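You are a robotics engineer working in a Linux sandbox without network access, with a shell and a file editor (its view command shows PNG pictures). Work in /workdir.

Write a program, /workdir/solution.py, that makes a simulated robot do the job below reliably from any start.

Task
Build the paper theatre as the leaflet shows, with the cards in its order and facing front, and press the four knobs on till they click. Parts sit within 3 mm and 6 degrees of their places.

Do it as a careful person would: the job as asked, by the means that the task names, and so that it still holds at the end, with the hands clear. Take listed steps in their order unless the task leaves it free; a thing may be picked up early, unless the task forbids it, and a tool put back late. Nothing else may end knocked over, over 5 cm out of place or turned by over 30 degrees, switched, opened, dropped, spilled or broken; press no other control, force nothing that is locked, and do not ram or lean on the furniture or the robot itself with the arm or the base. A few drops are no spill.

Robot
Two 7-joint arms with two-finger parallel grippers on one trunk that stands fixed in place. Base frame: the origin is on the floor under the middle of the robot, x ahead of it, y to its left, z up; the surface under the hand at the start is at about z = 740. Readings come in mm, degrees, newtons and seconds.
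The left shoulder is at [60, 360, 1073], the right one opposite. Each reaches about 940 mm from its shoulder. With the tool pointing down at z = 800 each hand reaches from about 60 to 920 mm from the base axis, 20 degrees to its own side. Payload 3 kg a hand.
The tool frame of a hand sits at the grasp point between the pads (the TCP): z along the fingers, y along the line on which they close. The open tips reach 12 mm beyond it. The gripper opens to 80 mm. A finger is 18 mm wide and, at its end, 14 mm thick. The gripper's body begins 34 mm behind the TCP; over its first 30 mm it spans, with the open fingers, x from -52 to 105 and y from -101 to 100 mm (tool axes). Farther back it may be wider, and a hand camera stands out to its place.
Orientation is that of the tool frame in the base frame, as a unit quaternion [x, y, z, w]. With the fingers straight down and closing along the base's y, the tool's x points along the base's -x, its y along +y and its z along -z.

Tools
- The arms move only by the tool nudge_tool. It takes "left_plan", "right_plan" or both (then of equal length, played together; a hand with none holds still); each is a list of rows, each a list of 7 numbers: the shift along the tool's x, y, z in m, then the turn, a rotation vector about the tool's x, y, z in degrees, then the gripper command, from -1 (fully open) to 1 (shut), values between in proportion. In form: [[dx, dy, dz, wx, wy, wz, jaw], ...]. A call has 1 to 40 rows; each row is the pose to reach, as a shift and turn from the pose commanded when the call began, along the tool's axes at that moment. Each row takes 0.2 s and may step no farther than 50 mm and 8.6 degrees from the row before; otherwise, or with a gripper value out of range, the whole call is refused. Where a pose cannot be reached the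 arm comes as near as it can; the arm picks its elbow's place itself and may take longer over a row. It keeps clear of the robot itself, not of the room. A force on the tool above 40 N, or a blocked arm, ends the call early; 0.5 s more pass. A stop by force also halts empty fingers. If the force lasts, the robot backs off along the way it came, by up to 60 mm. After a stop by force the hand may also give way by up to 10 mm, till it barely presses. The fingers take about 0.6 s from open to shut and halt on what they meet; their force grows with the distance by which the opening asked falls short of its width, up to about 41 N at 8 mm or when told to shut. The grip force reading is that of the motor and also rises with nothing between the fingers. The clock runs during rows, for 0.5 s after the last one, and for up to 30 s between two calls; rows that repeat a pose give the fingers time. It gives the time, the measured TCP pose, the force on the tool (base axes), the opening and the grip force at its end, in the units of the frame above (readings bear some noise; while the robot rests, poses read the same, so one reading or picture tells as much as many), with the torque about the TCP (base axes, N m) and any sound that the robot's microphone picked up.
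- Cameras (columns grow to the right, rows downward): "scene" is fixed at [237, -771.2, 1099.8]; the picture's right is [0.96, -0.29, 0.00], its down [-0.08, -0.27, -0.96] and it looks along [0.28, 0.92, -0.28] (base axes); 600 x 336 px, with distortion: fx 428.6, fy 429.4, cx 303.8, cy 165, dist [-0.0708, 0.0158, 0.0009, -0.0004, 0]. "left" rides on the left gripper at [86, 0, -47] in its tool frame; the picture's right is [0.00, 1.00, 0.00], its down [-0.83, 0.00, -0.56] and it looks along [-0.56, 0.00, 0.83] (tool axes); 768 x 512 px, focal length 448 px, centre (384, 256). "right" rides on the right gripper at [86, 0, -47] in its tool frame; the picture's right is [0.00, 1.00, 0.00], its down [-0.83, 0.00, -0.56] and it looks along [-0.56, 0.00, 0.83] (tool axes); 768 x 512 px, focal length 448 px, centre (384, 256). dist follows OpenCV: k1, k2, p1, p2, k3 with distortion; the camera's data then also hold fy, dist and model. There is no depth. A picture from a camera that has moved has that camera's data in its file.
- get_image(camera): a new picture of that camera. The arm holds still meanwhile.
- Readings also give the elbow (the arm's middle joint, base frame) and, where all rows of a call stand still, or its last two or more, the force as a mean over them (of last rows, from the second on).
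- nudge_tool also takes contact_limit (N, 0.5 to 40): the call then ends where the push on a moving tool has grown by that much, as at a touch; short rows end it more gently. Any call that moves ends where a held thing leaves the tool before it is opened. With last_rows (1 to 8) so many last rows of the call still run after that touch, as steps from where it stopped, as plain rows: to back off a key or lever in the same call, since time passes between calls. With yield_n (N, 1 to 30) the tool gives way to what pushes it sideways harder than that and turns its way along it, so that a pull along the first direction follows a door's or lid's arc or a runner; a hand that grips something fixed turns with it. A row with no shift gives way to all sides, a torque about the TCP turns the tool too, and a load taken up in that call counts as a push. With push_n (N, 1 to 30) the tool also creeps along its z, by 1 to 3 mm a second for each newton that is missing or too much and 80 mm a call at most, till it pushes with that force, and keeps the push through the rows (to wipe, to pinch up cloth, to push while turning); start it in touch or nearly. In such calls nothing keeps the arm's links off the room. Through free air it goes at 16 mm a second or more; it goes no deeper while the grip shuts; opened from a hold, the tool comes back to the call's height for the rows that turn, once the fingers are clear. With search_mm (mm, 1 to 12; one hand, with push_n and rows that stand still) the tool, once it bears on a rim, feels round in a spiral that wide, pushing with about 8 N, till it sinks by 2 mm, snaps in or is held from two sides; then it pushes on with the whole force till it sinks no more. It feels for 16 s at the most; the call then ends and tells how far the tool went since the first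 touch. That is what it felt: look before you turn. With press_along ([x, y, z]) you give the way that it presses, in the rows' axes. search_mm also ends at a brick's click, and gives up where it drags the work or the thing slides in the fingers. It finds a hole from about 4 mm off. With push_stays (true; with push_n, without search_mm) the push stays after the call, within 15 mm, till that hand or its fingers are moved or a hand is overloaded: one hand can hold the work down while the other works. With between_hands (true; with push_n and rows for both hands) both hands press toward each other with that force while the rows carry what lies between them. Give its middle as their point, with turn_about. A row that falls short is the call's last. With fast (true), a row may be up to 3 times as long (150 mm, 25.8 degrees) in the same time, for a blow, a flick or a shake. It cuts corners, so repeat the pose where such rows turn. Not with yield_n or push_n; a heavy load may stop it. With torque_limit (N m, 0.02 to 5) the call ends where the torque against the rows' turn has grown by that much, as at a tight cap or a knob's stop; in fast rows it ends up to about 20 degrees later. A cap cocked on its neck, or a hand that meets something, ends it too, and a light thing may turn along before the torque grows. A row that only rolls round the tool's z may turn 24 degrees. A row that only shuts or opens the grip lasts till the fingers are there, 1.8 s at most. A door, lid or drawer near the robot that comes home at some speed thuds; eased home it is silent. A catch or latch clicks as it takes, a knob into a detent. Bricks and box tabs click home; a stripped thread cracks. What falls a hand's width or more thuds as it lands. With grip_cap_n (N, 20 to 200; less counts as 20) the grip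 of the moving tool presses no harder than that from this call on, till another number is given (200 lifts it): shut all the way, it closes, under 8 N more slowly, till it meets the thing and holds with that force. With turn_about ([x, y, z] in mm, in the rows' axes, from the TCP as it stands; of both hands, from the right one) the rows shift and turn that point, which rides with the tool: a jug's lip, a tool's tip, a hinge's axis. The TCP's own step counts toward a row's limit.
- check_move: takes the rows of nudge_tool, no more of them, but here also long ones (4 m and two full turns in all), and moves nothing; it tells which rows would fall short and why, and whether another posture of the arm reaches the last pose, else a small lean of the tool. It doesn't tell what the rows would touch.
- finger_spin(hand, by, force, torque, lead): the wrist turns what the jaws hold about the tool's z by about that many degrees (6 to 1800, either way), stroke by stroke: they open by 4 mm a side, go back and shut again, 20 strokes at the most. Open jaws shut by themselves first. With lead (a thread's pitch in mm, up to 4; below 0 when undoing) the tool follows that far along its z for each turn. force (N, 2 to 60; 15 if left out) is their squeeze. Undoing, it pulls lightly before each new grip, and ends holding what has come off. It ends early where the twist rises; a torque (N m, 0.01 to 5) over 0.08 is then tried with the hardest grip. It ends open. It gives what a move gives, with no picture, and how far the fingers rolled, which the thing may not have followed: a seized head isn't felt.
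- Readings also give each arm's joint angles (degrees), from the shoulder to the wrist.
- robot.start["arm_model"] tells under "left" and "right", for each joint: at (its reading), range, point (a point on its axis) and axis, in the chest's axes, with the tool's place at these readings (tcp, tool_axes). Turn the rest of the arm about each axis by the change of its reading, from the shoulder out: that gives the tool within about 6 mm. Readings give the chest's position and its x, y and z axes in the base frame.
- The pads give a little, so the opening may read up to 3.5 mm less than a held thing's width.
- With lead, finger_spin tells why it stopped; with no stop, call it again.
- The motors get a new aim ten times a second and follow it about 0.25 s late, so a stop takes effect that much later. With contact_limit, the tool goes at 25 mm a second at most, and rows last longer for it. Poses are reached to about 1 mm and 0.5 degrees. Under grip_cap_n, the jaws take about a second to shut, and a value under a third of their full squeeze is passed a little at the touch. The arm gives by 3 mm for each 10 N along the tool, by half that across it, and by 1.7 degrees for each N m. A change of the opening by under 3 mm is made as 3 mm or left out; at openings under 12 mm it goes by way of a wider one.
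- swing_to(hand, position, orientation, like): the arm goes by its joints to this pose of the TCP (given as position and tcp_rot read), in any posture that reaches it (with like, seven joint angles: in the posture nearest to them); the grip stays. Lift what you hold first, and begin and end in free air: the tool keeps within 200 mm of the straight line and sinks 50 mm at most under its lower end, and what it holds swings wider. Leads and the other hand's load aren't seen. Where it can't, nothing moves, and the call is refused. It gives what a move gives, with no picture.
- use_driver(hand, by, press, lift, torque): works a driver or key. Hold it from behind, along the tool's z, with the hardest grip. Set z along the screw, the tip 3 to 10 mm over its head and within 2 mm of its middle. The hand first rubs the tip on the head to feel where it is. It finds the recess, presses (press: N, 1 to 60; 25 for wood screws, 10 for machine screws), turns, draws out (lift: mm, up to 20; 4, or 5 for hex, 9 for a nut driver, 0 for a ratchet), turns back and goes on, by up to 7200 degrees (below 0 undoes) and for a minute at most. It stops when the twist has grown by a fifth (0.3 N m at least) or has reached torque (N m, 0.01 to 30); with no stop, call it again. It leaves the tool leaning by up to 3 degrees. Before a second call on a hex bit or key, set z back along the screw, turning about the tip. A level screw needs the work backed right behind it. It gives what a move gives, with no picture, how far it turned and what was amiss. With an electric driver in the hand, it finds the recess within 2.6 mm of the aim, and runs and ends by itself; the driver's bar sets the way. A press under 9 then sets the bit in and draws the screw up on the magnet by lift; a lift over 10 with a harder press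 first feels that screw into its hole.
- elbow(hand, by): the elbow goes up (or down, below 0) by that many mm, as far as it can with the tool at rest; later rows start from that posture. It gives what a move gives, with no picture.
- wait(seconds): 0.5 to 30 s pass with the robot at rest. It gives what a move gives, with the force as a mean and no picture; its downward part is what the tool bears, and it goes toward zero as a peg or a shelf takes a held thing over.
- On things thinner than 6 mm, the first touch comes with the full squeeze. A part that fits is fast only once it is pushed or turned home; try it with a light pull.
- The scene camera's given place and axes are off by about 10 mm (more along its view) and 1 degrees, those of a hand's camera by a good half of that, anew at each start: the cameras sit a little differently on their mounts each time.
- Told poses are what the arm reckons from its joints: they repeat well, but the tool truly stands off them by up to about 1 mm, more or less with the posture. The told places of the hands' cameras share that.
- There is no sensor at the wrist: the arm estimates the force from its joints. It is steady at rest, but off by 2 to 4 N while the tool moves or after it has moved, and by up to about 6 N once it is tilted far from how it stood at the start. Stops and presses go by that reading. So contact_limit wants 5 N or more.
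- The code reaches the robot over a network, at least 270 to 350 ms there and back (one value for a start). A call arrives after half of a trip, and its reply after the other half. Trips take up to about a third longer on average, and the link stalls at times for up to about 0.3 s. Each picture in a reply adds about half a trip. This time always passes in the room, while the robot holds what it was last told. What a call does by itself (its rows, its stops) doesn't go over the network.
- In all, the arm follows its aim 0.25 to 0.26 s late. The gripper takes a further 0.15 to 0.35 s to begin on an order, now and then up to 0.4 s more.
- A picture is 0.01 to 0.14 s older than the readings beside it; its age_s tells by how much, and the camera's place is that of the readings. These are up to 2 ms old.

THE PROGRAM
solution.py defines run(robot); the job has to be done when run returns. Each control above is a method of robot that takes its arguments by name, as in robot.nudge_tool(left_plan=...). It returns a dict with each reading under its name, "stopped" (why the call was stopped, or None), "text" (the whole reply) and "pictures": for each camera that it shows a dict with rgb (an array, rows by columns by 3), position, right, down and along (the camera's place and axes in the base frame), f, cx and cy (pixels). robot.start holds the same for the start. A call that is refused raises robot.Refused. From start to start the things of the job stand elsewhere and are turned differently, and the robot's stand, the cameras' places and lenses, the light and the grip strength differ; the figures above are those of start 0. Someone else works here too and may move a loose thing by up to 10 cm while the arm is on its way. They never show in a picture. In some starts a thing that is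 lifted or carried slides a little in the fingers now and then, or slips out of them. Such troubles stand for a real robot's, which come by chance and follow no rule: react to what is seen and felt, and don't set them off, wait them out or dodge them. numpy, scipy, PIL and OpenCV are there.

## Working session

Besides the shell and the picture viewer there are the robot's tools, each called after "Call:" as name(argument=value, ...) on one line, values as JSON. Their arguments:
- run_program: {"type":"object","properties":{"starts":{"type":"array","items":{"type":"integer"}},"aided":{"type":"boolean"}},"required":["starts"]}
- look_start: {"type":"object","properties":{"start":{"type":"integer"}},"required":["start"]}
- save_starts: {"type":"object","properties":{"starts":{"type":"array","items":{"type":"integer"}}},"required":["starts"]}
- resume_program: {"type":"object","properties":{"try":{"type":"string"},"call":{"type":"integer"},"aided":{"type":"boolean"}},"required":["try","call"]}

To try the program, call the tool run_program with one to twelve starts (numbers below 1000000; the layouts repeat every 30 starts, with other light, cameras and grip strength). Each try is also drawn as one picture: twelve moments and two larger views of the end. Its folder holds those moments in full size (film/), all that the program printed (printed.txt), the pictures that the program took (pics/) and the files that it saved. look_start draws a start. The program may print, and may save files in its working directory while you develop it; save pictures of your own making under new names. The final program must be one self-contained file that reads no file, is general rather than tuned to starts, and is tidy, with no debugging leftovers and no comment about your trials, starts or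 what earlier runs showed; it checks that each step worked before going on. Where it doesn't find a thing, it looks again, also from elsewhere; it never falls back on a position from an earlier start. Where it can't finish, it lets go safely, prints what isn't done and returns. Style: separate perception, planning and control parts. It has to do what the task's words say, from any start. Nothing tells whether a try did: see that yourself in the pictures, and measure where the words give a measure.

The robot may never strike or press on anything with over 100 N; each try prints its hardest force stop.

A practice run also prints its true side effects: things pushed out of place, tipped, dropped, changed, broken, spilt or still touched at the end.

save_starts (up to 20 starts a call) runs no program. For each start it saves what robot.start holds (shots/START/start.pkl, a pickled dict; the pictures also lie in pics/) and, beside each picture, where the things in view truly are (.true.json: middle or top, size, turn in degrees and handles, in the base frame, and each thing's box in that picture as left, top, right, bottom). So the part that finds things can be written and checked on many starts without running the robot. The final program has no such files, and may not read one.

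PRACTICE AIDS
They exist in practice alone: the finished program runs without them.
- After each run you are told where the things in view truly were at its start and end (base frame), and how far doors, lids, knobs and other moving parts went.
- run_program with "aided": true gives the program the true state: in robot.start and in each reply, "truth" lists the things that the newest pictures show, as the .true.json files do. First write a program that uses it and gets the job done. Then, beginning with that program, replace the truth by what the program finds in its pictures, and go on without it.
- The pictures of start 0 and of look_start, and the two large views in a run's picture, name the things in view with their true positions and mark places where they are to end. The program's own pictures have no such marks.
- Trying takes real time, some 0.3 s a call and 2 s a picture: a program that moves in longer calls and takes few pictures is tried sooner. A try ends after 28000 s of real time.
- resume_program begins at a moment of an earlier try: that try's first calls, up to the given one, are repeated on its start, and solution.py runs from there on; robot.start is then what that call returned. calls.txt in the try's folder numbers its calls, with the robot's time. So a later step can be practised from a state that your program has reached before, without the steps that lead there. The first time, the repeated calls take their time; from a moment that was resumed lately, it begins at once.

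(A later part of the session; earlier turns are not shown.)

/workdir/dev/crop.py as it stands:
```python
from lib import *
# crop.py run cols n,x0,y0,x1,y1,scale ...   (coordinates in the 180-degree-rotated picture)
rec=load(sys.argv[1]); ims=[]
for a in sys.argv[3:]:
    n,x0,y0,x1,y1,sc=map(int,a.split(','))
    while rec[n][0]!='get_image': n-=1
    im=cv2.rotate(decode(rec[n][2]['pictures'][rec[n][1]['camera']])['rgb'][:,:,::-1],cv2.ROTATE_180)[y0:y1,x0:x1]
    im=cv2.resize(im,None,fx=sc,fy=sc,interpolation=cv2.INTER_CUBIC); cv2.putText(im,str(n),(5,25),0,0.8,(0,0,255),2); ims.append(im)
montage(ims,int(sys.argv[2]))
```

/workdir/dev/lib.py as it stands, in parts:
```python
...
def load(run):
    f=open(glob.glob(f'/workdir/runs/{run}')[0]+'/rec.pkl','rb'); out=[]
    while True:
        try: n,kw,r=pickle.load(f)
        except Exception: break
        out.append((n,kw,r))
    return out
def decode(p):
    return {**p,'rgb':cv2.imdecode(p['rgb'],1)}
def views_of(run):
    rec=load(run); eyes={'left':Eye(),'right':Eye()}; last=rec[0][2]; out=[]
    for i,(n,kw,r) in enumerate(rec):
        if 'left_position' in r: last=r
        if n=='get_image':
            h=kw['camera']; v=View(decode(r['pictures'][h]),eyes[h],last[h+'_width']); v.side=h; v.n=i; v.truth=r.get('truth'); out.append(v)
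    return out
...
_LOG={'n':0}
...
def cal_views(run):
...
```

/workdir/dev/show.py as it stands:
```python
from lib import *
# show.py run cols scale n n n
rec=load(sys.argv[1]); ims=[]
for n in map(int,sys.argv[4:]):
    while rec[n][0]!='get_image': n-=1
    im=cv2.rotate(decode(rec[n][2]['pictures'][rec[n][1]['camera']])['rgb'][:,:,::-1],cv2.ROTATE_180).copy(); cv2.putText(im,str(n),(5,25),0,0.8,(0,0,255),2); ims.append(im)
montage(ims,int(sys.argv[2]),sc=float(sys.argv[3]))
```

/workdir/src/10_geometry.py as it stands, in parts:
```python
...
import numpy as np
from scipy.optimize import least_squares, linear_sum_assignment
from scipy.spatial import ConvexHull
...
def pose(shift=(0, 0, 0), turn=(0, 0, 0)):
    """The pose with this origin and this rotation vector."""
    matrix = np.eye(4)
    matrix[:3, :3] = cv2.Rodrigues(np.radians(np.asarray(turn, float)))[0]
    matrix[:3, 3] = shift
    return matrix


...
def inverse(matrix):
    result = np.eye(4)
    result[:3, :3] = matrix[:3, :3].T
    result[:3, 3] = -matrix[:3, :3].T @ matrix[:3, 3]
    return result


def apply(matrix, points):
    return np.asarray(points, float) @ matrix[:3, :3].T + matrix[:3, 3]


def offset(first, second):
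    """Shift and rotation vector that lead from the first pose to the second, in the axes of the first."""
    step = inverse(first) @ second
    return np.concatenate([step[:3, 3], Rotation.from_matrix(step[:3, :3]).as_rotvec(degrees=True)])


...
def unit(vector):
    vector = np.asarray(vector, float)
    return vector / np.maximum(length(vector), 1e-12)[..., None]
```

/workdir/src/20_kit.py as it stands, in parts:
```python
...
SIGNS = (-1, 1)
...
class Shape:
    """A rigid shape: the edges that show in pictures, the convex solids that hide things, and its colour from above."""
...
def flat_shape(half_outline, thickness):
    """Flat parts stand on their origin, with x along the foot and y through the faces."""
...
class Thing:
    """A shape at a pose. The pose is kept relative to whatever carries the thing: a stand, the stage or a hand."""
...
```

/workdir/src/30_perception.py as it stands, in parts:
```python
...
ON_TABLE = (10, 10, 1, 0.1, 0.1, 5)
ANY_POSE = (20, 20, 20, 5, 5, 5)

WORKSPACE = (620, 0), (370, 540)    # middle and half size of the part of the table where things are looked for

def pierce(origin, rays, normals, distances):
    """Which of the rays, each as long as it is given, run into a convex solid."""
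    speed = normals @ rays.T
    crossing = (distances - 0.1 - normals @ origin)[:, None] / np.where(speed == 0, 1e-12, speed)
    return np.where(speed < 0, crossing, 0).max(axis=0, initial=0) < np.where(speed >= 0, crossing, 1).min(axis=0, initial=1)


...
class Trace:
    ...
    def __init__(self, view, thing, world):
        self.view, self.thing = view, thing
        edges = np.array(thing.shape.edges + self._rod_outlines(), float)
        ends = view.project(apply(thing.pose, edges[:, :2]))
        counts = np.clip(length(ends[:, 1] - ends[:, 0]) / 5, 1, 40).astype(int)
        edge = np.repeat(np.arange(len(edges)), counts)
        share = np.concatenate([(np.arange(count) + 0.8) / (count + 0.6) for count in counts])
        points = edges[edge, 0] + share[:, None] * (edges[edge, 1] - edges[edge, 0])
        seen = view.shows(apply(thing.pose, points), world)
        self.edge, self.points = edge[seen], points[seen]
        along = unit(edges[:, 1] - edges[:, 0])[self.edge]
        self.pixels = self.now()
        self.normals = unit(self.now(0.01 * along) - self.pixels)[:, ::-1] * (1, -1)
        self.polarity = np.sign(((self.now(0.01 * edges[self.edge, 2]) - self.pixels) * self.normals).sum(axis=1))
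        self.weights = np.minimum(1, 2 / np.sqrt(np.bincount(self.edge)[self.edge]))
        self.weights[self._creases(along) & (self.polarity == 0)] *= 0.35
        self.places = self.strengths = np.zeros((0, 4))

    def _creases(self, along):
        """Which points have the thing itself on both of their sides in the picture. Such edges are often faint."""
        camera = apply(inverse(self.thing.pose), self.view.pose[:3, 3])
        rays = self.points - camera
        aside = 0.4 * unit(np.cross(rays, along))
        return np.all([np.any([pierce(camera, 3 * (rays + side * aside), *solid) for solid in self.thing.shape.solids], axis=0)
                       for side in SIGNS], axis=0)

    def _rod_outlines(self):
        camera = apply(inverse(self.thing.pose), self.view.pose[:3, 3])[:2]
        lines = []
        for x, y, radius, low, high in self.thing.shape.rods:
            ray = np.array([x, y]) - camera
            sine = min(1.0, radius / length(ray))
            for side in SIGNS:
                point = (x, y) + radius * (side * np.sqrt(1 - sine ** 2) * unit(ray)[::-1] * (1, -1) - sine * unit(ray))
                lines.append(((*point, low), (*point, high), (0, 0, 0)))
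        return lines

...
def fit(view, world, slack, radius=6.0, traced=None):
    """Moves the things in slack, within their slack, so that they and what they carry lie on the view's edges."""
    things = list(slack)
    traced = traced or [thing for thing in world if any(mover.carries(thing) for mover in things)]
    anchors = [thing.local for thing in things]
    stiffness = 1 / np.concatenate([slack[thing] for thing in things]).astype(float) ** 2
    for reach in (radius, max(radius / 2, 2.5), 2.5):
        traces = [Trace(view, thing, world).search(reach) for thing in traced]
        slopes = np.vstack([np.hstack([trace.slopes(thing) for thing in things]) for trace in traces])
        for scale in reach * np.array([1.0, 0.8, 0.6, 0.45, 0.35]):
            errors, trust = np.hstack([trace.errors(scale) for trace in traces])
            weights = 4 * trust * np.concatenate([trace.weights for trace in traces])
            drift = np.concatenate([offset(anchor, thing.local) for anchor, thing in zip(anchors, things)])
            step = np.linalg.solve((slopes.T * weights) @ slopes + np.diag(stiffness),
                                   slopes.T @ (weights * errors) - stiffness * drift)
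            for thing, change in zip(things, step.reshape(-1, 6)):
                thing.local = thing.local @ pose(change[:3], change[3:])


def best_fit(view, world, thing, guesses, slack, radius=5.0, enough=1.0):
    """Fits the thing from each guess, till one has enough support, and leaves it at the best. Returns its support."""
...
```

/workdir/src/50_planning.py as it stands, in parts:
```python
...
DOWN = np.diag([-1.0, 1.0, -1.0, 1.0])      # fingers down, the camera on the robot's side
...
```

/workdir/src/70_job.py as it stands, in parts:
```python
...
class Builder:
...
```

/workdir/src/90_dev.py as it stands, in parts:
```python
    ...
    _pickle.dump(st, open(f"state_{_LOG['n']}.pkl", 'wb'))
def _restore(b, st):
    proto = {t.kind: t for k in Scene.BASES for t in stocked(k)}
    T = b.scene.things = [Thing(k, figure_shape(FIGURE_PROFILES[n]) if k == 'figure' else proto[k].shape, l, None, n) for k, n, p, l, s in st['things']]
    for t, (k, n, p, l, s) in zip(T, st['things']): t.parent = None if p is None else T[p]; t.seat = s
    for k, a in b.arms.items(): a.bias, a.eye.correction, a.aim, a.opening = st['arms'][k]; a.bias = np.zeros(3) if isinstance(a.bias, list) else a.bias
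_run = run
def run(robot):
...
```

Call:
run_program(starts=[9,14], aided=true)

```text
start 9: the program ran to its end; ended at 417 s after 224 calls; force stops 0; side effects: theatre curtain is still touched; picture: runs/012_start9/film.png
truly, at the start (base frame, mm): theatre stage middle [618.0, 5.0, 809.0], turned -89.0 degrees; side wall middle [712.0, -257.0, 801.0], turned -94.0 degrees; side wall middle [707.0, -326.0, 801.0], turned 86.0 degrees; sky card middle [733.0, 242.0, 795.0], turned -89.0 degrees; cloud card middle [527.0, 238.0, 795.0], turned -89.0 degrees; mountain card middle [651.0, 240.0, 795.0], turned -89.0 degrees; hill card middle [485.0, 237.0, 795.0], turned -89.0 degrees; lake card middle [611.0, 239.0, 795.0], turned -89.0 degrees; meadow card middle [691.0, 241.0, 795.0], turned -89.0 degrees; curtain card middle [569.0, 238.0, 795.0], turned -89.0 degrees; theatre roof middle [558.0, -263.0, 760.0], turned -95.0 degrees; tree figure middle [474.0, 3.0, 771.0], turned -85.0 degrees; house figure middle [465.0, 113.0, 767.0], turned -85.0 degrees; boat figure middle [470.0, 58.0, 769.0], turned -85.0 degrees; roof knob middle [436.0, -163.0, 759.0], turned -86.0 degrees; roof knob middle [439.0, -208.0, 759.0], turned -86.0 degrees
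truly, at the end (base frame, mm): theatre stage middle [618.0, 5.0, 809.0], turned -89.0 degrees; side wall middle [634.0, 73.0, 804.0], turned -89.0 degrees; side wall middle [636.0, -63.0, 804.0], turned 91.0 degrees; sky card middle [680.0, 5.0, 808.0], turned -89.0 degrees; cloud card middle [665.0, 5.0, 808.0], turned -89.0 degrees; mountain card middle [650.0, 5.0, 808.0], turned -89.0 degrees; hill card middle [635.0, 6.0, 808.0], turned -89.0 degrees; lake card middle [620.0, 4.0, 808.0], turned -89.0 degrees; meadow card middle [604.0, 4.0, 808.0], turned -89.0 degrees; curtain card middle [591.0, 3.0, 906.0], turned -89.0 degrees; theatre roof middle [558.0, -263.0, 760.0], turned -95.0 degrees; tree figure middle [555.0, 56.0, 775.0], turned -88.0 degrees; house figure middle [556.0, 4.0, 771.0], turned -89.0 degrees; boat figure middle [557.0, -48.0, 773.0], turned -89.0 degrees; roof knob middle [436.0, -163.0, 759.0], turned -86.0 degrees; roof knob middle [439.0, -208.0, 759.0], turned -86.0 degrees
Not done: the curtain did not go in
real 434 cpu 25

start 14: the program ran to its end; ended at 414 s after 213 calls; force stops 0; side effects: theatre meadow is still touched; picture: runs/012_start14/film.png
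truly, at the start (base frame, mm): theatre stage middle [622.0, 44.0, 809.0], turned -92.0 degrees; side wall middle [752.0, -164.0, 801.0], turned -80.0 degrees; side wall middle [764.0, -233.0, 801.0], turned 100.0 degrees; sky card middle [785.0, 273.0, 795.0], turned -87.0 degrees; cloud card middle [578.0, 264.0, 795.0], turned -87.0 degrees; mountain card middle [702.0, 270.0, 795.0], turned -87.0 degrees; hill card middle [536.0, 262.0, 795.0], turned -87.0 degrees; lake card middle [662.0, 268.0, 795.0], turned -87.0 degrees; meadow card middle [743.0, 271.0, 795.0], turned -87.0 degrees; curtain card middle [620.0, 266.0, 795.0], turned -87.0 degrees; theatre roof middle [577.0, -223.0, 760.0], turned -90.0 degrees; tree figure middle [451.0, 1.0, 771.0], turned -104.0 degrees; house figure middle [477.0, 108.0, 767.0], turned -104.0 degrees; boat figure middle [464.0, 54.0, 769.0], turned -104.0 degrees; roof knob middle [469.0, -103.0, 759.0], turned -89.0 degrees; roof knob middle [470.0, -148.0, 759.0], turned -89.0 degrees
truly, at the end (base frame, mm): theatre stage middle [622.0, 42.0, 809.0], turned -92.0 degrees; side wall middle [641.0, 109.0, 804.0], turned -92.0 degrees; side wall middle [635.0, -26.0, 804.0], turned 88.0 degrees; sky card middle [683.0, 39.0, 808.0], turned -92.0 degrees; cloud card middle [668.0, 40.0, 808.0], turned -92.0 degrees; mountain card middle [653.0, 40.0, 808.0], turned -92.0 degrees; hill card middle [638.0, 41.0, 808.0], turned -93.0 degrees; lake card middle [623.0, 41.0, 808.0], turned -92.0 degrees; meadow card middle [610.0, 43.0, 910.0], turned -93.0 degrees; curtain card middle [620.0, 266.0, 795.0], turned -87.0 degrees; theatre roof middle [577.0, -223.0, 760.0], turned -90.0 degrees; tree figure middle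 [562.0, 97.0, 775.0], turned -92.0 degrees; house figure middle [560.0, 45.0, 771.0], turned -92.0 degrees; boat figure middle [558.0, -8.0, 773.0], turned -92.0 degrees; roof knob middle [469.0, -103.0, 759.0], turned -89.0 degrees; roof knob middle [470.0, -148.0, 759.0], turned -89.0 degrees
Not done: the meadow did not go in
real 441 cpu 25
```

```bash
cd /workdir; grep -v -e follow -e colours runs/012_start9/log.txt | cut -c1-130 | sed 's/  */ /g'; echo; grep -v -e colours runs/012_start14/log.txt | tail -32 | cut -c1-130| sed 's/  */ /g'; python3 dev/show.py 012_start9 2 1 203 208 222 224
```

```text
[15] calibrated left [-1.37 -3.21 2.74 0.23 0.23 -0.37] [0.21 0.34 0.68 0.5 0.26 0.08 0.33]
[30] calibrated right [ 4.09 -0.72 -2.02 0.23 0.6 -0.1 ] [0.13 0.43 0.53 0.33 0.33 0.37 0.28]
[34] PICK tree right 1.47 [ 0. 0. -26. -25.05 0. -178.25]
[38] focus 0.92 [ 0.15 0.14 0.1 -0.26 0.02 0.54]
[40] gripped 4.0 28.2 [-0.1 0.5 1.7] [-0.63 0.07 0.17 0.26 0.25 -0.05]
[43] in hand 0.87 [ 0.03 -0.03 0.1 0.02 -0.14 0.48] 4.0
[43] at [ 0.17 -1.05 148.05 0.34 0.06 -0.34]
[45] in hand 0.9 [ 0.05 -0.01 0.13 0.1 -0.11 0.38] 4.0
[45] at [-0.11 -0.42 17.55 -0.04 0.22 -0.21]
[46] lowered [-0.01 -0.2 8.67 -0.03 0.22 -0.34] [-1.6 0. 1.7] True {}
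[47] in hand 0.85 [ 0.2 -0.02 -0.13 0.09 -0.01 0.45] 4.0
[47] grounded [-0.01 1.92 -1.04]
[47] at [-1.81 -0.28 8.01 -0.11 0.11 -0.26]
[48] rubbed [-0.24 0.33 6.68 0.07 -0.12 -0.01] [-1.1 -0.3 1. ] False
[49] lowered [-0.41 0.31 0.28 -0. -0.19 0.08] [-1.1 0.7 1.6] False {}
[52] VERIFY tree 0.93 [ 0.08 0.07 0.04 0.13 -0.02 -0.04]
[52] PICK house right 0.66 [ 0. 0. -26. -0. -0. -180.]
[56] focus 0.89 [ 0.1 -0.21 0.07 -0.11 -0. 0.5 ]
[58] gripped 4.0 27.9 [0.2 2.2 1.7] [-0.28 -0.36 0.13 0.19 -0.15 -0.27]
[61] in hand 0.78 [ 0.74 0.01 -0.41 -0.33 -0.13 -0.06] 4.0
[61] at [ 0.66 0.23 148.42 -0.18 0.08 0.3 ]
[63] in hand 0.78 [ 0.7 0. -0.34 -0.19 -0.08 -0.03] 4.0
[63] at [-0.61 -0.27 16.86 -0.02 0.06 0.29]
[64] lowered [-0.78 -0.03 8.68 0.02 0.02 -0.23] [-0.8 1. 1.9] True {}
[65] in hand 0.79 [ 0.7 0. -0.39 -0.3 -0.11 -0.04] 4.0
[65] grounded [ 0.01 0.66 -0.61]
[65] at [-1.13 0.22 8.02 -0.17 0.01 -0.22]
[66] rubbed [-0.15 0.1 6.61 -0.06 -0.13 -0.26] [ 2.2 -0.6 3. ] False
[67] lowered [-0.35 -0.09 0.01 -0.06 -0.13 -0.26] [-0.3 2.1 1.4] False {}
[70] VERIFY house 0.89 [-0.14 0.06 0.05 0.36 -0.01 -0.08]
[70] PICK boat right 1.41 [ 0. 0. -26. 25.05 -0. -178.25]
[74] focus 0.82 [-0.15 0.01 0.05 0. 0.01 -0.11]
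[76] gripped 3.6 27.9 [0. 0.6 2.8] [ 0.52 -0.57 0.37 -0.2 -0.26 0.11]
[79] in hand 0.83 [ 0.4 0.05 0.27 -0.09 0.02 -0.26] 4.0
[79] at [ 0.77 -0.44 148.05 0.01 -0.22 0.19]
[81] in hand 0.87 [ 0.5 0.07 0.21 -0.17 0.16 -0.3 ] 4.0
[81] at [ 0.33 -0.82 16.39 -0.12 -0.35 0.3 ]
[82] lowered [-0.03 -0.1 9.65 0.09 0.1 -0.29] [0.3 1.7 2.7] True {}
[83] in hand 0.86 [ 0.63 0.05 -0.02 -0.19 0.2 -0.11] 4.0
[83] grounded [ 0.03 1.24 -1.83]
[83] at [-1.24 0.27 8.01 0.05 0.07 -0.43]
[84] rubbed [-0.18 -0.25 6.22 -0.09 0.23 -0.06] [1. 1.6 3.9] False
[85] lowered [-0.27 -0.35 0.12 -0.1 0.22 0.02] [0.1 0.2 5. ] False {}
[88] VERIFY boat 0.9 [-0.08 -0.01 0.02 0.15 -0.01 -0.1 ]
[88] PICK wall right 0.04 [ 0. -2.5 -102. 0. 0. 0. ]
[92] focus 0.88 [ 0.34 0.16 -0.05 2.75 0.09 0.23]
[94] gripped 12.9 27.6 [0.3 1.1 3.1] [-0.04 0.4 -0.33 0.09 -0.18 -0.05]
[97] in hand 0.75 [-0.34 -0.06 -0.01 -0.02 0.08 -0.01] 12.9
[97] at [ -1.58 -3.02 149.46 0.07 0.14 -0.02]
[99] in hand 0.73 [-0.22 -0.05 -0.07 -0.02 0.11 -0.01] 12.9
[99] at [ 0.47 -0.01 18.42 -0.06 -0.3 -0.02]
[100] lowered [ 0.22 -0.64 0.56 -0.29 -1.08 -0.05] [-0.4 -0.6 1.7] False {}
[103] VERIFY wall 0.83 [ 0. 0.07 0.01 2.8 -0.06 0.04]
[103] PICK wall right 0.03 [ 0. -2.5 -102. -0. -0. -180. ]
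[107] focus 0.88 [-0.71 -0.19 -0.01 2.74 -0.12 0.07]
[109] gripped 12.9 27.9 [1.6 0.3 3.1] [-0.63 0.1 0.06 0.01 -0.17 0.11]
[112] in hand 0.81 [-0.57 0.04 0.05 -0.04 0.01 -0.08] 12.9
[112] at [ -0.61 -3.66 150.46 0.02 0.16 -0.1 ]
[114] in hand 0.84 [-0.55 0.04 0.2 -0.09 0.26 -0.08] 12.9
[114] at [ 0.64 0.28 19.7 0.05 -0.11 -0.25]
[115] lowered [ 0.41 -0.27 0.57 -0.04 1.1 0.16] [0.3 0.8 3.5] False {}
[118] VERIFY wall 0.85 [ 0.63 0.22 -0.25 1.09 0.09 -0.17]
[118] PICK sky left 0.01 [ 0. 0. -100. 0. 0. 0.]
[123] focus 0.71 [-0.03 0.93 0.04 1.71 0.01 -0.18]
[125] gripped 1.7 28.3 [-0.7 -1.1 0.6] [-0.09 0.15 -0.08 0.04 0.24 0.17]
[128] in hand 0.71 [ 1.73 -0.3 -0.83 0.09 0.35 0.08] 1.7
[128] at [ -1.86 -1.29 142.55 -0.05 0.6 -0.35]
[130] in hand 0.67 [ 0.26 -0.13 -0.77 0.16 0.09 0.06] 1.7
[130] at [ 2.01 -0.7 111.36 -0.16 -0.13 0.27]
[130] walls -61.03360123352562 64.58236402635053
[131] lowered [ 0.47 0.23 14.65 0.17 -0.3 -0.02] [-0.6 -1.5 -0.1] False {}
[134] VERIFY sky 0.76 [ 0.89 -0.13 0.09 -0.02 -0. 0.02]
[134] PICK cloud left 0.75 [ 0. 0. -100. 0. 0. 0.]
[138] focus 0.68 [ 0.16 -1.27 0.21 -2.61 0.02 -0.17]
[140] gripped 1.7 27.8 [-0.9 -0.6 0.5] [-0.29 0.4 -0.67 -0.18 0.06 -0.03]
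[143] in hand 0.67 [ 0.17 -0.07 -0.68 0.31 0.41 0.08] 1.7
[143] at [ -0.54 -1.28 143.03 -0.12 0.33 -0.14]
[145] in hand 0.7 [ 0.18 -0.08 -0.79 0.3 0.46 0.1 ] 1.7
[145] at [ 0.1 -0.7 111.02 -0.12 0.33 -0.14]
[145] walls -66.5 66.50000000000001
[146] lowered [-0.03 0.69 14.66 0.29 -0.03 -0.23] [-0.7 0.1 1.1] False {}
[149] VERIFY cloud 0.75 [ 0.48 0.29 0.05 0.06 -0. -0.01]
[149] PICK mountain left 0.78 [ 0. 0. -100. 0. 0. 0.]
[153] focus 0.62 [ 0.03 0.76 0.07 -0.31 0.01 -0.37]
[155] gripped 1.7 28.0 [-0.8 -1.6 0.4] [-0.22 0.38 0.22 -0.16 -0.09 -0.01]
[158] in hand 0.73 [ 1.09 -0.41 -1.63 -0.01 0.64 0.1 ] 1.7
[158] at [ -1.22 -0.7 142.9 0.06 0.73 -0.11]
[160] in hand 0.65 [ 1.02 -0.33 -1.59 0.07 0.55 0.09] 1.7
[160] at [ -0.13 0.2 110.81 -0.18 0.19 -0.07]
[160] walls -66.50000000000001 66.50000000000003
[161] lowered [-0.36 0.43 15.57 0.22 -0.12 0.27] [-1.5 0.7 3.7] False {}
[164] VERIFY mountain 0.78 [ 0.41 0.56 0.09 0.18 -0.02 -0.04]
[164] PICK hill right 0.75 [ 0. 0. -100. -0. -0. -180.]
[169] focus 0.77 [-0.21 -0.91 0.07 -2.07 -0.01 0.18]
[171] gripped 2.0 27.8 [-0.5 0.7 0.9] [-0.25 0.59 0.08 0.07 -0.11 -0.04]
[174] in hand 0.75 [ 0.19 -0.21 -0.23 -0.29 0.11 -0.12] 2.0
[174] at [ 1.14 -0.79 142.11 -0.25 0.18 -0.11]
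[176] in hand 0.74 [ 0.18 -0.2 -0.17 -0.28 0.14 -0.12] 2.0
[176] at [ -0.21 0.5 111.04 0.23 0.06 -0.1 ]
[176] walls -66.49999999999991 66.49999999999994
[177] lowered [-0.03 0.47 15. 0.21 0.05 -0.15] [-1.8 -1.2 1. ] False {}
[180] VERIFY hill 0.74 [-0.37 0.38 0.07 0.07 0.02 -0.08]
[180] PICK lake left 0.75 [ 0. 0. -100. 0. 0. 0.]
[185] focus 0.71 [ 0.09 -0.14 0.03 -2.01 0.01 0.03]
[187] gripped 1.7 28.2 [-2. -1.6 1. ] [ 0.46 0.32 0.06 -0.29 0.09 -0.17]
[190] in hand 0.7 [ 1.13 -0.37 -1.39 0.03 0.62 0.07] 1.7
[190] at [ -2.48 -2.17 143.43 -0.29 0.27 0.39]
[192] in hand 0.73 [ 0.89 -0.47 -0.94 -0.03 0.57 0.1 ] 1.7
[192] at [ -0.28 0.87 110.59 0.23 0.13 -0.11]
[192] walls -66.50000000000006 66.50000000000006
[193] lowered [ 0.7 0.48 15.28 0.24 -0.3 -0.22] [-0.6 -1.2 1.1] False {}
[196] VERIFY lake 0.71 [ 0.69 -0.32 0.09 -0.16 -0.01 -0.05]
[196] PICK meadow left 0.76 [ 0. 0. -100. 0. 0. 0.]
[200] focus 0.66 [-0.15 0.91 0.06 1.74 0.09 -0.23]
[202] gripped 2.0 28.0 [-0.3 -0.4 0.7] [-0.28 -0.14 -0.63 -0.28 0.34 0.11]
[205] in hand 0.72 [ 1.03 -0.3 -1.69 0.08 0.58 0.04] 2.0
[205] at [ -2.24 -1.79 142.94 0.11 0.56 -0.33]
[207] in hand 0.65 [ 0.94 -0.29 -1.5 0.08 0.55 0.04] 2.0
[207] at [ -0.19 -0.17 110.52 0.03 0.01 0.17]
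[207] walls -66.49999999999996 66.49999999999999
[208] lowered [ 0.15 -0.22 15.08 0.17 -0.02 0.02] [-0.2 -0.6 0.6] False {}
[211] VERIFY meadow 0.73 [ 0.64 -0.71 0.08 -0.24 -0.01 -0.14]
[211] PICK curtain left 0.75 [ 0. 0. -100. 0. 0. 0.]
[215] focus 0.74 [-0.05 -1.13 0.08 -2.55 -0.01 -0.18]
[217] gripped 1.7 28.4 [ 0.1 -0.5 0.8] [ 0.21 0.76 -0.26 -0.16 -0.1 0.18]
[220] in hand 0.75 [ 1.33 -0.32 -1.52 0.03 0.58 0.02] 1.7
[220] at [ -2.8 -1.84 143.31 0.01 0.78 -0.32]
[222] in hand 0.75 [ 1.98 -0.31 -0.98 0.04 0.39 0.01] 1.7
[222] at [ -1.28 -0.68 110.18 -0.14 0.08 -0.34]
[222] walls -66.49999999999999 66.49999999999999
[223] lowered [ 0.03 1.05 98.29 -0.11 -0.01 0.08] [-0.1 -0.8 -0.5] True {}

[181] walls -66.5 66.49999999999999
[182] lowered [ 1.26 -0.14 14.55 -0.02 -0.47 -0.53] [0.3 0.7 0.7] False {}
[185] follow stage [ 0.7 445.13 0.86 43.62] [ 0.57 -0.06 -0.24 0.12 0.04 0.06]
[185] VERIFY hill 0.71 [ 0.37 0.05 0.05 0.12 -0.01 -0.24]
[185] PICK lake left 0.75 [ 0. 0. -100. 0. 0. 0.]
[187] follow card rack [ 0.6 154.93 0.71 34.58] [ 0.99 0.77 -1.98 0.02 -0.28 -0.13]
[189] follow card rack [ 0.67 141.88 0.66 17.63] [-0.31 -0.09 0.33 0.22 0.32 0.08]
[189] focus 0.69 [ 0.57 0.96 -0.05 -2.22 0.05 0.08]
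[191] gripped 1.6 36.5 [ 0.7 -1.1 2. ] [ 0.55 0.24 0.4 0.06 -0.22 0.05]
[194] follow stage [ 0.74 336.5 0.93 46.44] [ 0.12 -0.17 -0.18 -0.29 -0.17 -0.18]
[194] in hand 0.8 [ 0.02 -0.11 -0.22 -0.13 -0.04 0.05] 1.6
[194] at [ 0.06 -0.15 142.55 0.45 -0.08 0.27]
[196] follow stage [ 0.71 387.82 0.95 47.51] [ 0.13 0.02 -0.15 0.15 0.06 0.15]
[196] in hand 0.8 [ 0.16 -0.12 -0.34 -0.17 0.21 0.11] 1.6
[196] at [ -1.21 -0.04 111.29 -0.25 0.27 -0.41]
[196] walls -66.49999999999997 66.50000000000001
[197] lowered [-0.07 -0.21 15.35 -0.24 0.21 -0.03] [-0.5 0.4 1.1] False {}
[200] follow stage [ 0.7 469.87 0.97 44.32] [-0.22 0.03 0.38 -0.12 0.09 -0.11]
[200] VERIFY lake 0.68 [ 0.25 -0.19 0.04 0.49 -0. 0.2 ]
[200] PICK meadow left 0.75 [ 0. 0. -100. 0. 0. 0.]
[202] follow card rack [ 0.79 73.61 0.85 22.36] [-0.14 -0.22 0.33 -0.29 -0.14 0.07]
[204] follow card rack [ 0.87 69.52 1. 22.53] [-0.35 -0.74 1.24 -0.2 0.22 0.06]
[204] focus 0.78 [ 0.83 1.47 -0.01 1.95 -0.04 -0.04]
[206] gripped 1.8 37.1 [-0.7 -0.1 1.6] [ 0.33 -0.4 0.63 0.34 -0.12 0.14]
[209] follow stage [ 0.75 340.75 0.96 37.79] [ 0.24 -0.04 -0.08 -0.07 -0.08 0.02]
[209] in hand 0.47 [-1.12 -0.03 -0.37 0.76 -0.05 0.02] 1.8
[209] at [ 0.68 -1.81 143.37 -0.7 -0.17 -0.02]
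[211] follow stage [ 0.71 397.51 0.94 45.28] [-0.38 -0. 0.19 0.04 0.07 -0. ]
[211] in hand 0.49 [-0.97 -0.08 -0.21 0.74 -0.14 0.05] 1.8
[211] at [ 0.17 -0.36 111.02 -0.21 -0.4 -0.05]
[211] walls -66.5 66.5
[212] lowered [ 0.24 0.36 103.81 -0.13 -0.06 -0.13] [1.5 0.4 1.5] True {}
```

View /tmp/m.png

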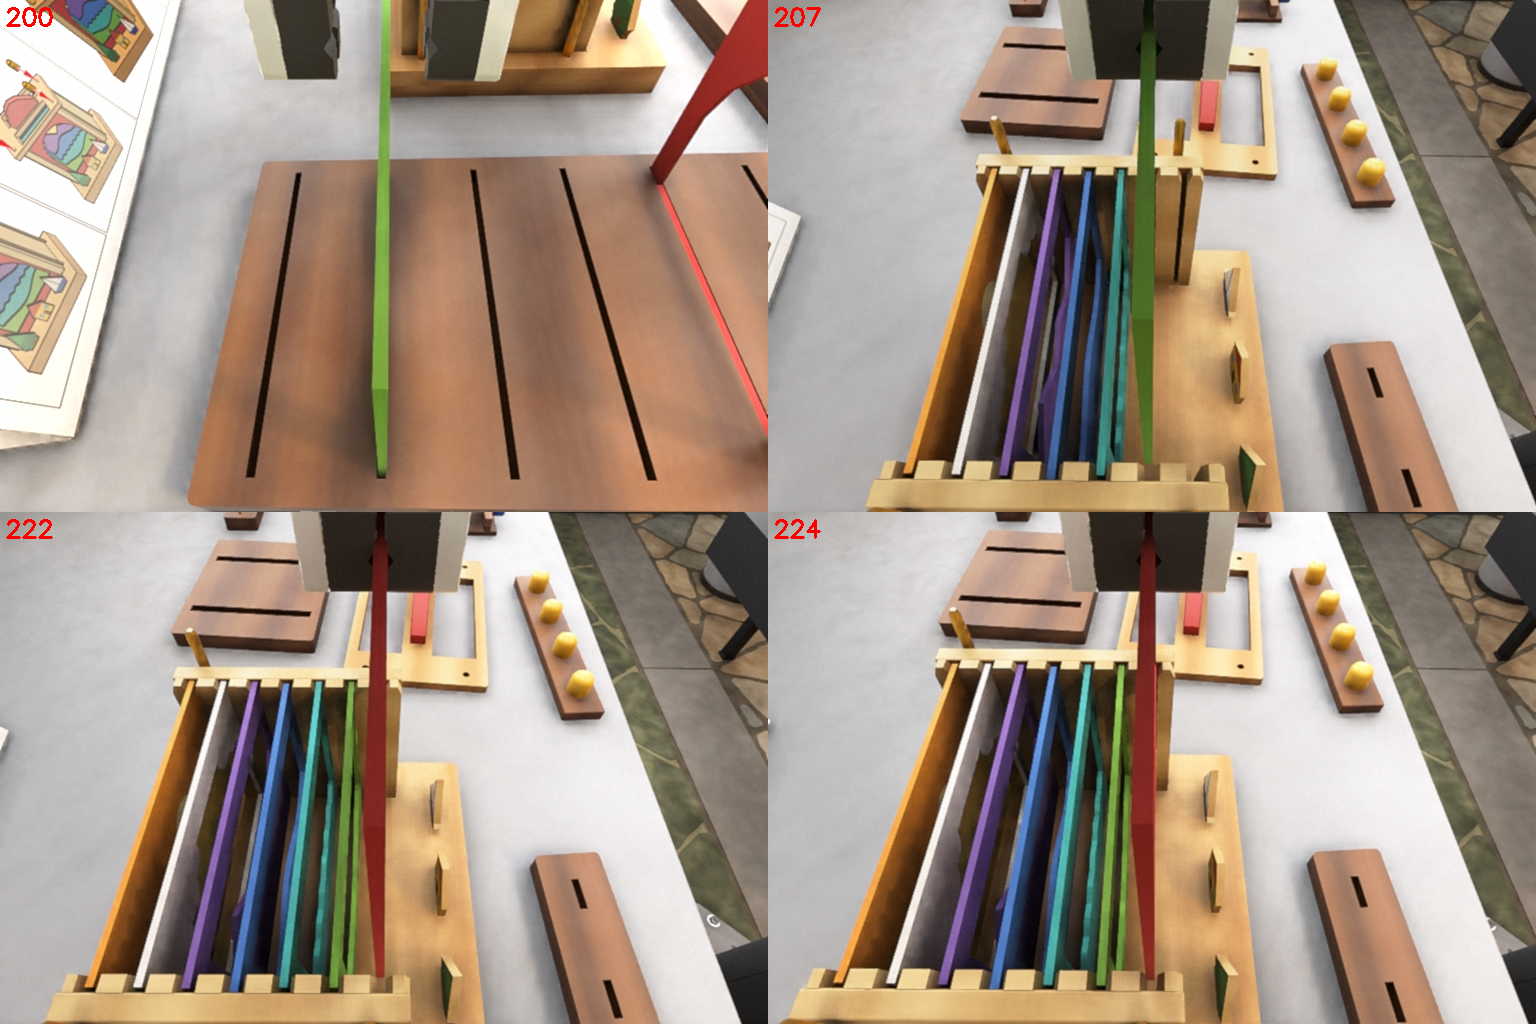

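```bash
cd /workdir && python3 dev/crop.py 012_start14 5 196,340,0,440,512,3 209,340,0,440,512,3 211,340,0,440,512,3 213,340,0,440,512,3 204,340,0,440,512,3
```

```text
(no output)
```

View /tmp/m.png

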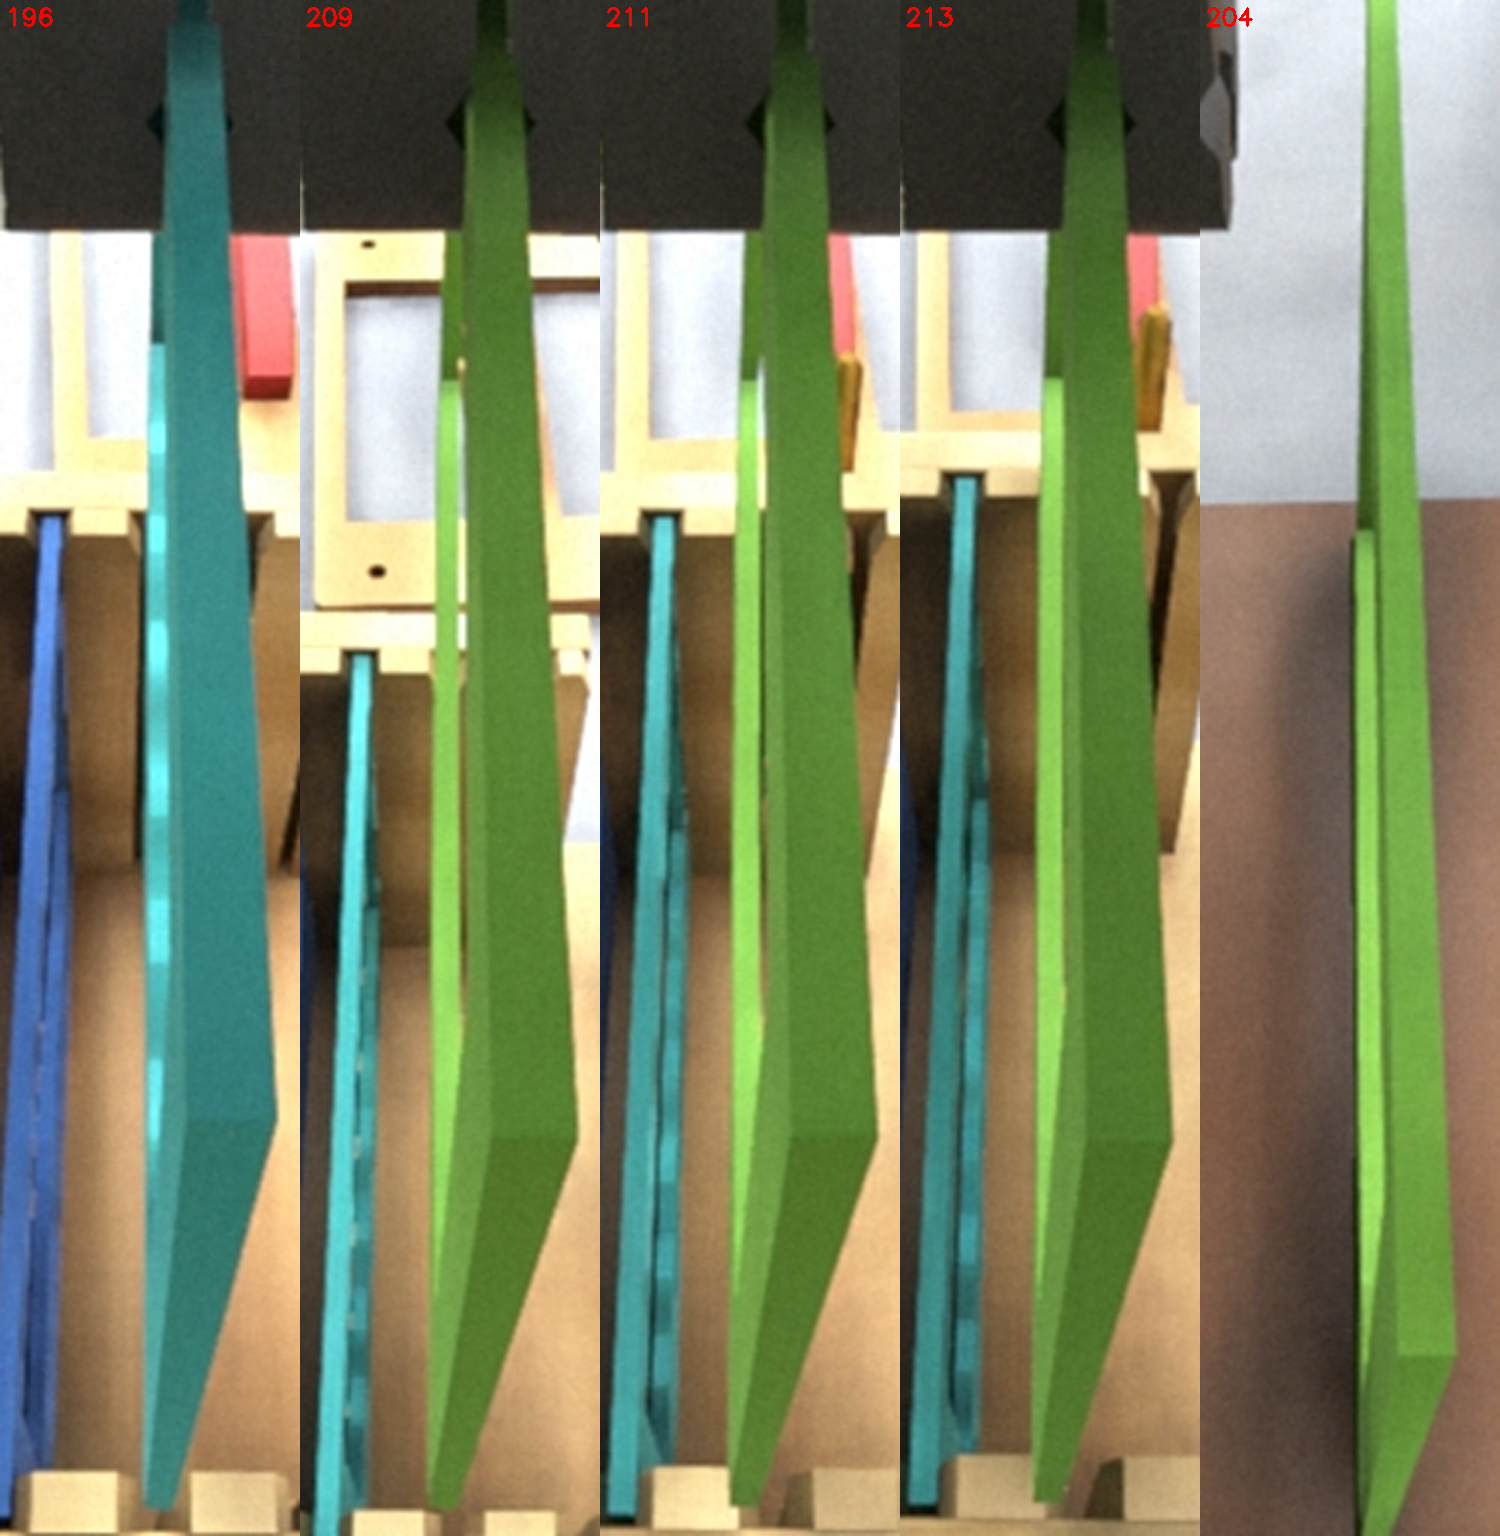

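```bash
cd /workdir && cat > dev/replay.py <<'E'
from lib import *
import lib
# replay.py run : feeds the recorded replies to the current program
class Fake:
    class Refused(Exception): pass
    def __init__(s,run): s.rec=load(run); s.start=s.rec[0][2]; s.n=0
    def __getattr__(s,name):
        def call(**kw):
            if s.n+1>=len(s.rec): raise SystemExit
            if name=='get_image':
                while s.rec[s.n+1][0]!=name: s.n+=1
            if s.rec[s.n+1][0]==name: s.n+=1
            m=s.n
            while s.rec[m][0]!=name: m-=1
            lib._LOG['n']=s.n; r=s.rec[m][2]
            return {**r,'pictures':{k:decode(p) for k,p in r['pictures'].items()}}
        return call
lib._extra=lambda r:''; lib._snapshot=lambda b:0
run=sys.argv[1]; robot=Fake(run)
if len(sys.argv)>2:
    src=open('/workdir/src/90_dev.py').read(); exec(src[src.index('def _restore'):src.index('_run = run')],lib.__dict__)
    robot.n=m=int(sys.argv[2]); st=pickle.load(open(f'/workdir/runs/{run}/state_{robot.n}.pkl','rb'))
    while 'left_position' not in robot.rec[m][2]: m-=1
    robot.start={**robot.start,**robot.rec[m][2]}
    Builder.survey=lambda b:lib._restore(b,st)
lib.run(robot)
E
python3 - <<'E'
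p='src/30_perception.py'; s=open(p).read()
s=s.replace('''        self.weights[self._creases(along) & (self.polarity == 0)] *= 0.35
''','''        behind, ahead = self._flanks(along)
        self.outward = 1.0 * behind - ahead
        self.weights[behind & ahead & (self.polarity == 0)] *= 0.35     # creases are often faint
''')
a=s.index("    def _creases("); b=s.index("    def _rod_outlines")
s=s[:a]+'''    def _flanks(self, along):
        """Which points have the thing itself next to them in the picture, against their normals and along them."""
        camera = apply(inverse(self.thing.pose), self.view.pose[:3, 3])
        rays = self.points - camera
        aside = 0.4 * unit(np.cross(along, rays))
        return [np.any([pierce(camera, 3 * (rays + side * aside), *solid) for solid in self.thing.shape.solids], axis=0)
                for side in SIGNS]

'''+s[b:]
s=s.replace('''    """Moves the things in slack, within their slack, so that they and what they carry lie on the view's edges."""
''','''    """Moves the things in slack, within their slack, so that they and what they carry lie on the view's edges.

    Blur makes a thing look a little fatter or thinner than it is. That swelling is fitted along, and then dropped.
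    """
''')
s=s.replace('''np.concatenate([slack[thing] for thing in things]).astype(float) ** 2''','''np.concatenate([slack[thing] for thing in things] + [[SWELLING] * len(traced)]) ** 2''')
s=s.replace('''for thing in things]) for trace in traces])
''','''for thing in things]) for trace in traces])
        slopes = np.hstack([slopes, block_diag(*[trace.outward[:, None] for trace in traces])])
''')
s=s.replace('''for anchor, thing in zip(anchors, things)])
''','''for anchor, thing in zip(anchors, things)])
            drift = np.pad(drift, (0, len(traced)))
''')
s=s.replace("zip(things, step.reshape(-1, 6))","zip(things, step[:-len(traced)].reshape(-1, 6))")
s=s.replace('''ANY_POSE = (20, 20, 20, 5, 5, 5)
''','''ANY_POSE = (20, 20, 20, 5, 5, 5)
SWELLING = 0.5                      # pixels
''')
open(p,'w').write(s)
p='src/10_geometry.py'; s=open(p).read()
s=s.replace("from scipy.optimize","from scipy.linalg import block_diag\nfrom scipy.optimize"); open(p,'w').write(s)
E
LV=1 python3 dev/replay.py 012_start9 2>&1 | grep -e calib -e 'in hand' -e grounded -e 'follow [cfw]' -e Err -e line| sed 's/  */ /g' | cut -c1-110
```

```text
[15] calibrated left [-1.45 -3.29 2.99 0.24 0.23 -0.38] [0.17 0.52 0.82 0.66 0.3 0.11 0.34]
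[30] calibrated right [ 4.13 -0.75 -1.86 0.24 0.6 -0.11] [0.25 0.5 0.46 0.33 0.34 0.24 0.2 ]
[32] follow card rack [ 0.85 258.3 0.8 15.57] [-0.12 0.43 -0.15 0.06 0.07 0.14]
[34] follow figure stand [ 0.64 100.41 0.7 29.08] [-1.84 -1.67 2.42 -0.03 -0.02 0.7 ]
[36] follow figure stand [ 0.87 119.03 0.85 33.84] [ 0.94 1.23 -3.05 0.05 0.1 -0.8 ]
[38] follow figure stand [ 0.79 132.8 0.68 35.57] [ 2.21 0.11 1.13 0.07 0.07 -0.07]
[43] in hand 0.88 [-0.2 0. 0.18 0.02 -0.19 0.44] 4.0
[45] in hand 0.9 [-0.03 0.02 0.14 0.1 -0.09 0.39] 4.0
[47] in hand 0.85 [-0.14 0. 0.03 0.1 -0.08 0.48] 4.0
[47] grounded [-0.01 1.58 -0.86]
[54] follow figure stand [ 0.83 97.18 0.74 26.63] [-2.26 -0.04 0.18 -0.11 -0.09 0.14]
[56] follow figure stand [ 0.82 123.2 0.7 28.4 ] [ 0.26 -0.02 -1.31 -0.06 -0.07 0.06]
[61] in hand 0.64 [ 0.06 0.01 -0.03 -0.09 -0.14 0.23] 4.0
[63] in hand 0.74 [ 0.21 0.02 -0.07 -0.01 -0.04 0.17] 4.0
[65] in hand 0.72 [ 0.11 0. -0.05 -0.1 -0.09 0.27] 4.0
[65] grounded [ 0. 0.18 -0.17]
[72] follow figure stand [ 0.89 67.46 0.87 39.41] [ 0.85 -0.04 3.63 0.09 0.09 0.02]
[74] follow figure stand [ 0.71 69.87 0.67 32.84] [ 0.16 0.19 -1.73 -0. -0.1 -0.02]
[79] in hand 0.82 [ 0.28 0.09 0.31 -0.04 0.02 -0.24] 4.0
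[81] in hand 0.86 [ 0.32 0.12 0.27 -0.07 0.17 -0.3 ] 4.0
[83] in hand 0.8 [ 0.19 0.1 0.21 0.09 0.09 -0.05] 4.0
[83] grounded [ 0.03 0.93 -1.36]
[90] follow wall stand [ 0.81 289.24 0.73 32.11] [-0.24 0.51 -0.24 0.11 -0.05 0.22]
[92] follow wall stand [ 0.78 308.4 0.77 31.31] [ 0.35 0.27 -0.43 0.04 -0.06 -0.06]
[97] in hand 0.75 [-0.4 -0.02 0.05 -0.01 0.05 -0.01] 12.9
[99] in hand 0.73 [-0.15 -0.01 -0.16 -0.03 0.05 -0.01] 12.9
[105] follow wall stand [ 0.84 152.86 0.72 41.21] [ 0.04 -0.06 -0.45 0.04 0.23 0.23]
[107] follow wall stand [ 0.86 171.95 0.78 40.86] [ 0.09 0.21 0.2 0.06 -0. -0.02]
[112] in hand 0.79 [-0.41 0.1 -0. -0.05 0.1 -0.08] 12.9
[114] in hand 0.8 [-0.29 0.12 -0.03 -0.09 0.21 -0.1 ] 12.9
[121] follow card rack [ 0.62 192.72 0.39 18.65] [-0.08 0.66 1.06 -0.15 0.03 -0.16]
[123] follow card rack [ 0.66 150.43 0.96 17.94] [-0.1 0.44 -0.41 0.13 -0.04 0.02]
[128] in hand 0.46 [-0.16 -0.34 -0.2 -0.08 -0.08 0.02] 1.7
[130] in hand 0.48 [-0.04 -0.29 -0.28 -0.08 0.01 -0.02] 1.7
[136] follow card rack [ 0.45 227.72 0.89 11.68] [ 0.95 0.98 -1.64 -0.14 -0.02 -0.09]
[138] follow card rack [ 0.6 189.46 0.88 12.35] [-0.23 -0.08 -0.17 0.05 -0.03 0.04]
[143] in hand 0.32 [-0.41 -0.35 -0.24 -0.03 -0.07 0. ] 1.7
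[145] in hand 0.32 [-0.42 -0.35 -0.24 -0.03 -0.05 0.01] 1.7
[151] follow card rack [ 0.64 203.29 0.38 22.24] [ 0.12 -0.49 -0.26 -0.45 -0.08 -0.06]
[153] follow card rack [ 0.5 183.48 0.35 19.58] [-0.18 0.4 -1.54 0.2 0.05 -0.02]
[158] in hand 0.51 [-0.12 -0.34 -0.14 -0.09 -0.09 0.01] 1.7
[160] in hand 0.39 [-0.11 -0.29 -0.14 -0.06 -0.08 -0.02] 1.7
[167] follow card rack [ 0.44 137.11 1. 20.13] [-1.94 1.21 -2.15 -0.1 0.05 -0.03]
[169] follow card rack [ 0.82 105.52 1. 20.13] [-0. 0.17 -0.23 -0.05 0.04 0.01]
[174] in hand 0.25 [ 0.05 -0.28 -0.16 0.22 0.01 0.48] 2.0
[176] in hand 0.43 [ 0.01 0.19 -0.07 0.07 0.02 0.03] 2.0
[183] follow card rack [ 0.51 158.96 0.91 35.88] [ 1.54 -0.65 -2.28 -0.26 -0.19 -0.11]
[185] follow card rack [ 0.7 141.89 0.84 23.7 ] [-0.05 -0.1 0.35 -0.01 0. -0.03]
[190] in hand 0.54 [ 0.16 -0.32 -0.17 -0.04 0.02 -0.02] 1.7
[192] in hand 0.5 [ 0.14 -0.34 -0.13 -0.06 0.03 -0.01] 1.7
[198] follow card rack [ 0.51 104.51 0.78 22.85] [-0.56 -1.08 -0.75 -0.05 0. -0.19]
```

```bash
cd /workdir && cat > dev/t20.py <<'E'
from lib import *
cases=[('012_start9',n) for n in (128,143,158,174,190,205,220)]+[('012_start14',n) for n in (194,209,179,164)]
VV={r:cal_views(r) for r in {c[0] for c in cases}}
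for th in (2.0,2.1,2.2,2.3,2.4,2.5):
    out=[];offs=[]
    for r,n in cases:
        while n not in VV[r]: n+=1
        v=VV[r][n]; hand=Thing('hand',Shape(),v.hand); pads=Thing('pads',Shape(),parent=hand)
        c=Thing('card',flat_shape([(62.5, 0), (65.5, 5), (65.5, 100)], th),inverse(pose((0,0,100))@DOWN),pads)
        out.append(best_fit(v,[c],pads,[pose(turn=(a,0,0)) for a in (0,-.7,.7)],(0.7, 0.6, 0.7, 0.5, 0.3, 0.5),6)); offs.append(offset(np.eye(4),pads.local))
    print(th,np.array(out),np.mean(out).round(2),np.mean(offs,0))
E
python3 dev/t20.py; grep -h -A8 '"sky card"' shots/9/pics/000_left.true.json | tr -d ' \n' | cut -c1-400
```

```text
2.0 [0.45 0.32 0.49 0.28 0.54 0.55 0.61 0.74 0.71 0.73 0.71] 0.56 [-0.09 -0.18 -0.08 -0.11 -0.09  0.06]
2.1 [0.62 0.43 0.66 0.32 0.65 0.79 0.8  0.79 0.75 0.78 0.76] 0.67 [-0.03 -0.15 -0.17 -0.08 -0.06  0.06]
2.2 [0.81 0.62 0.85 0.49 0.81 0.88 0.93 0.84 0.81 0.86 0.82] 0.79 [-0.02 -0.11 -0.26 -0.08 -0.11  0.05]
2.3 [0.9  0.85 0.93 0.71 0.91 0.94 0.96 0.9  0.88 0.93 0.9 ] 0.89 [-0.01 -0.11 -0.23 -0.07 -0.09  0.06]
2.4 [0.93 0.95 0.96 0.89 0.96 0.96 0.97 0.92 0.89 0.93 0.91] 0.93 [-0.08 -0.12 -0.01 -0.07 -0.03  0.06]
2.5 [0.92 0.97 0.94 0.92 0.97 0.95 0.91 0.9  0.86 0.92 0.89] 0.92 [-0.14 -0.12  0.18 -0.07  0.02  0.07]
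{"time_s":0.0,"things":[{"name":"theatrestage","centre":[618.0,5.0,809.0],"size":[180.0,160.0,138.0],"yaw":-89.0,"tilt":0,"foot_top_z":[740.0,878.0],"box":[0,30,228,283]},{"name":"sidewall","centre":[712.0,-257.0,801.0],"size":[13.0,108.0,112.0],"yaw":-94.0,"tilt":3,"foot_top_z":[745.0,857.0]},{"name":"sidewall","centre":[707.0,-326.0,801.0],"size":[13.0,108.0,112.0],"yaw":86.0,"tilt":3,"foot_top_
```

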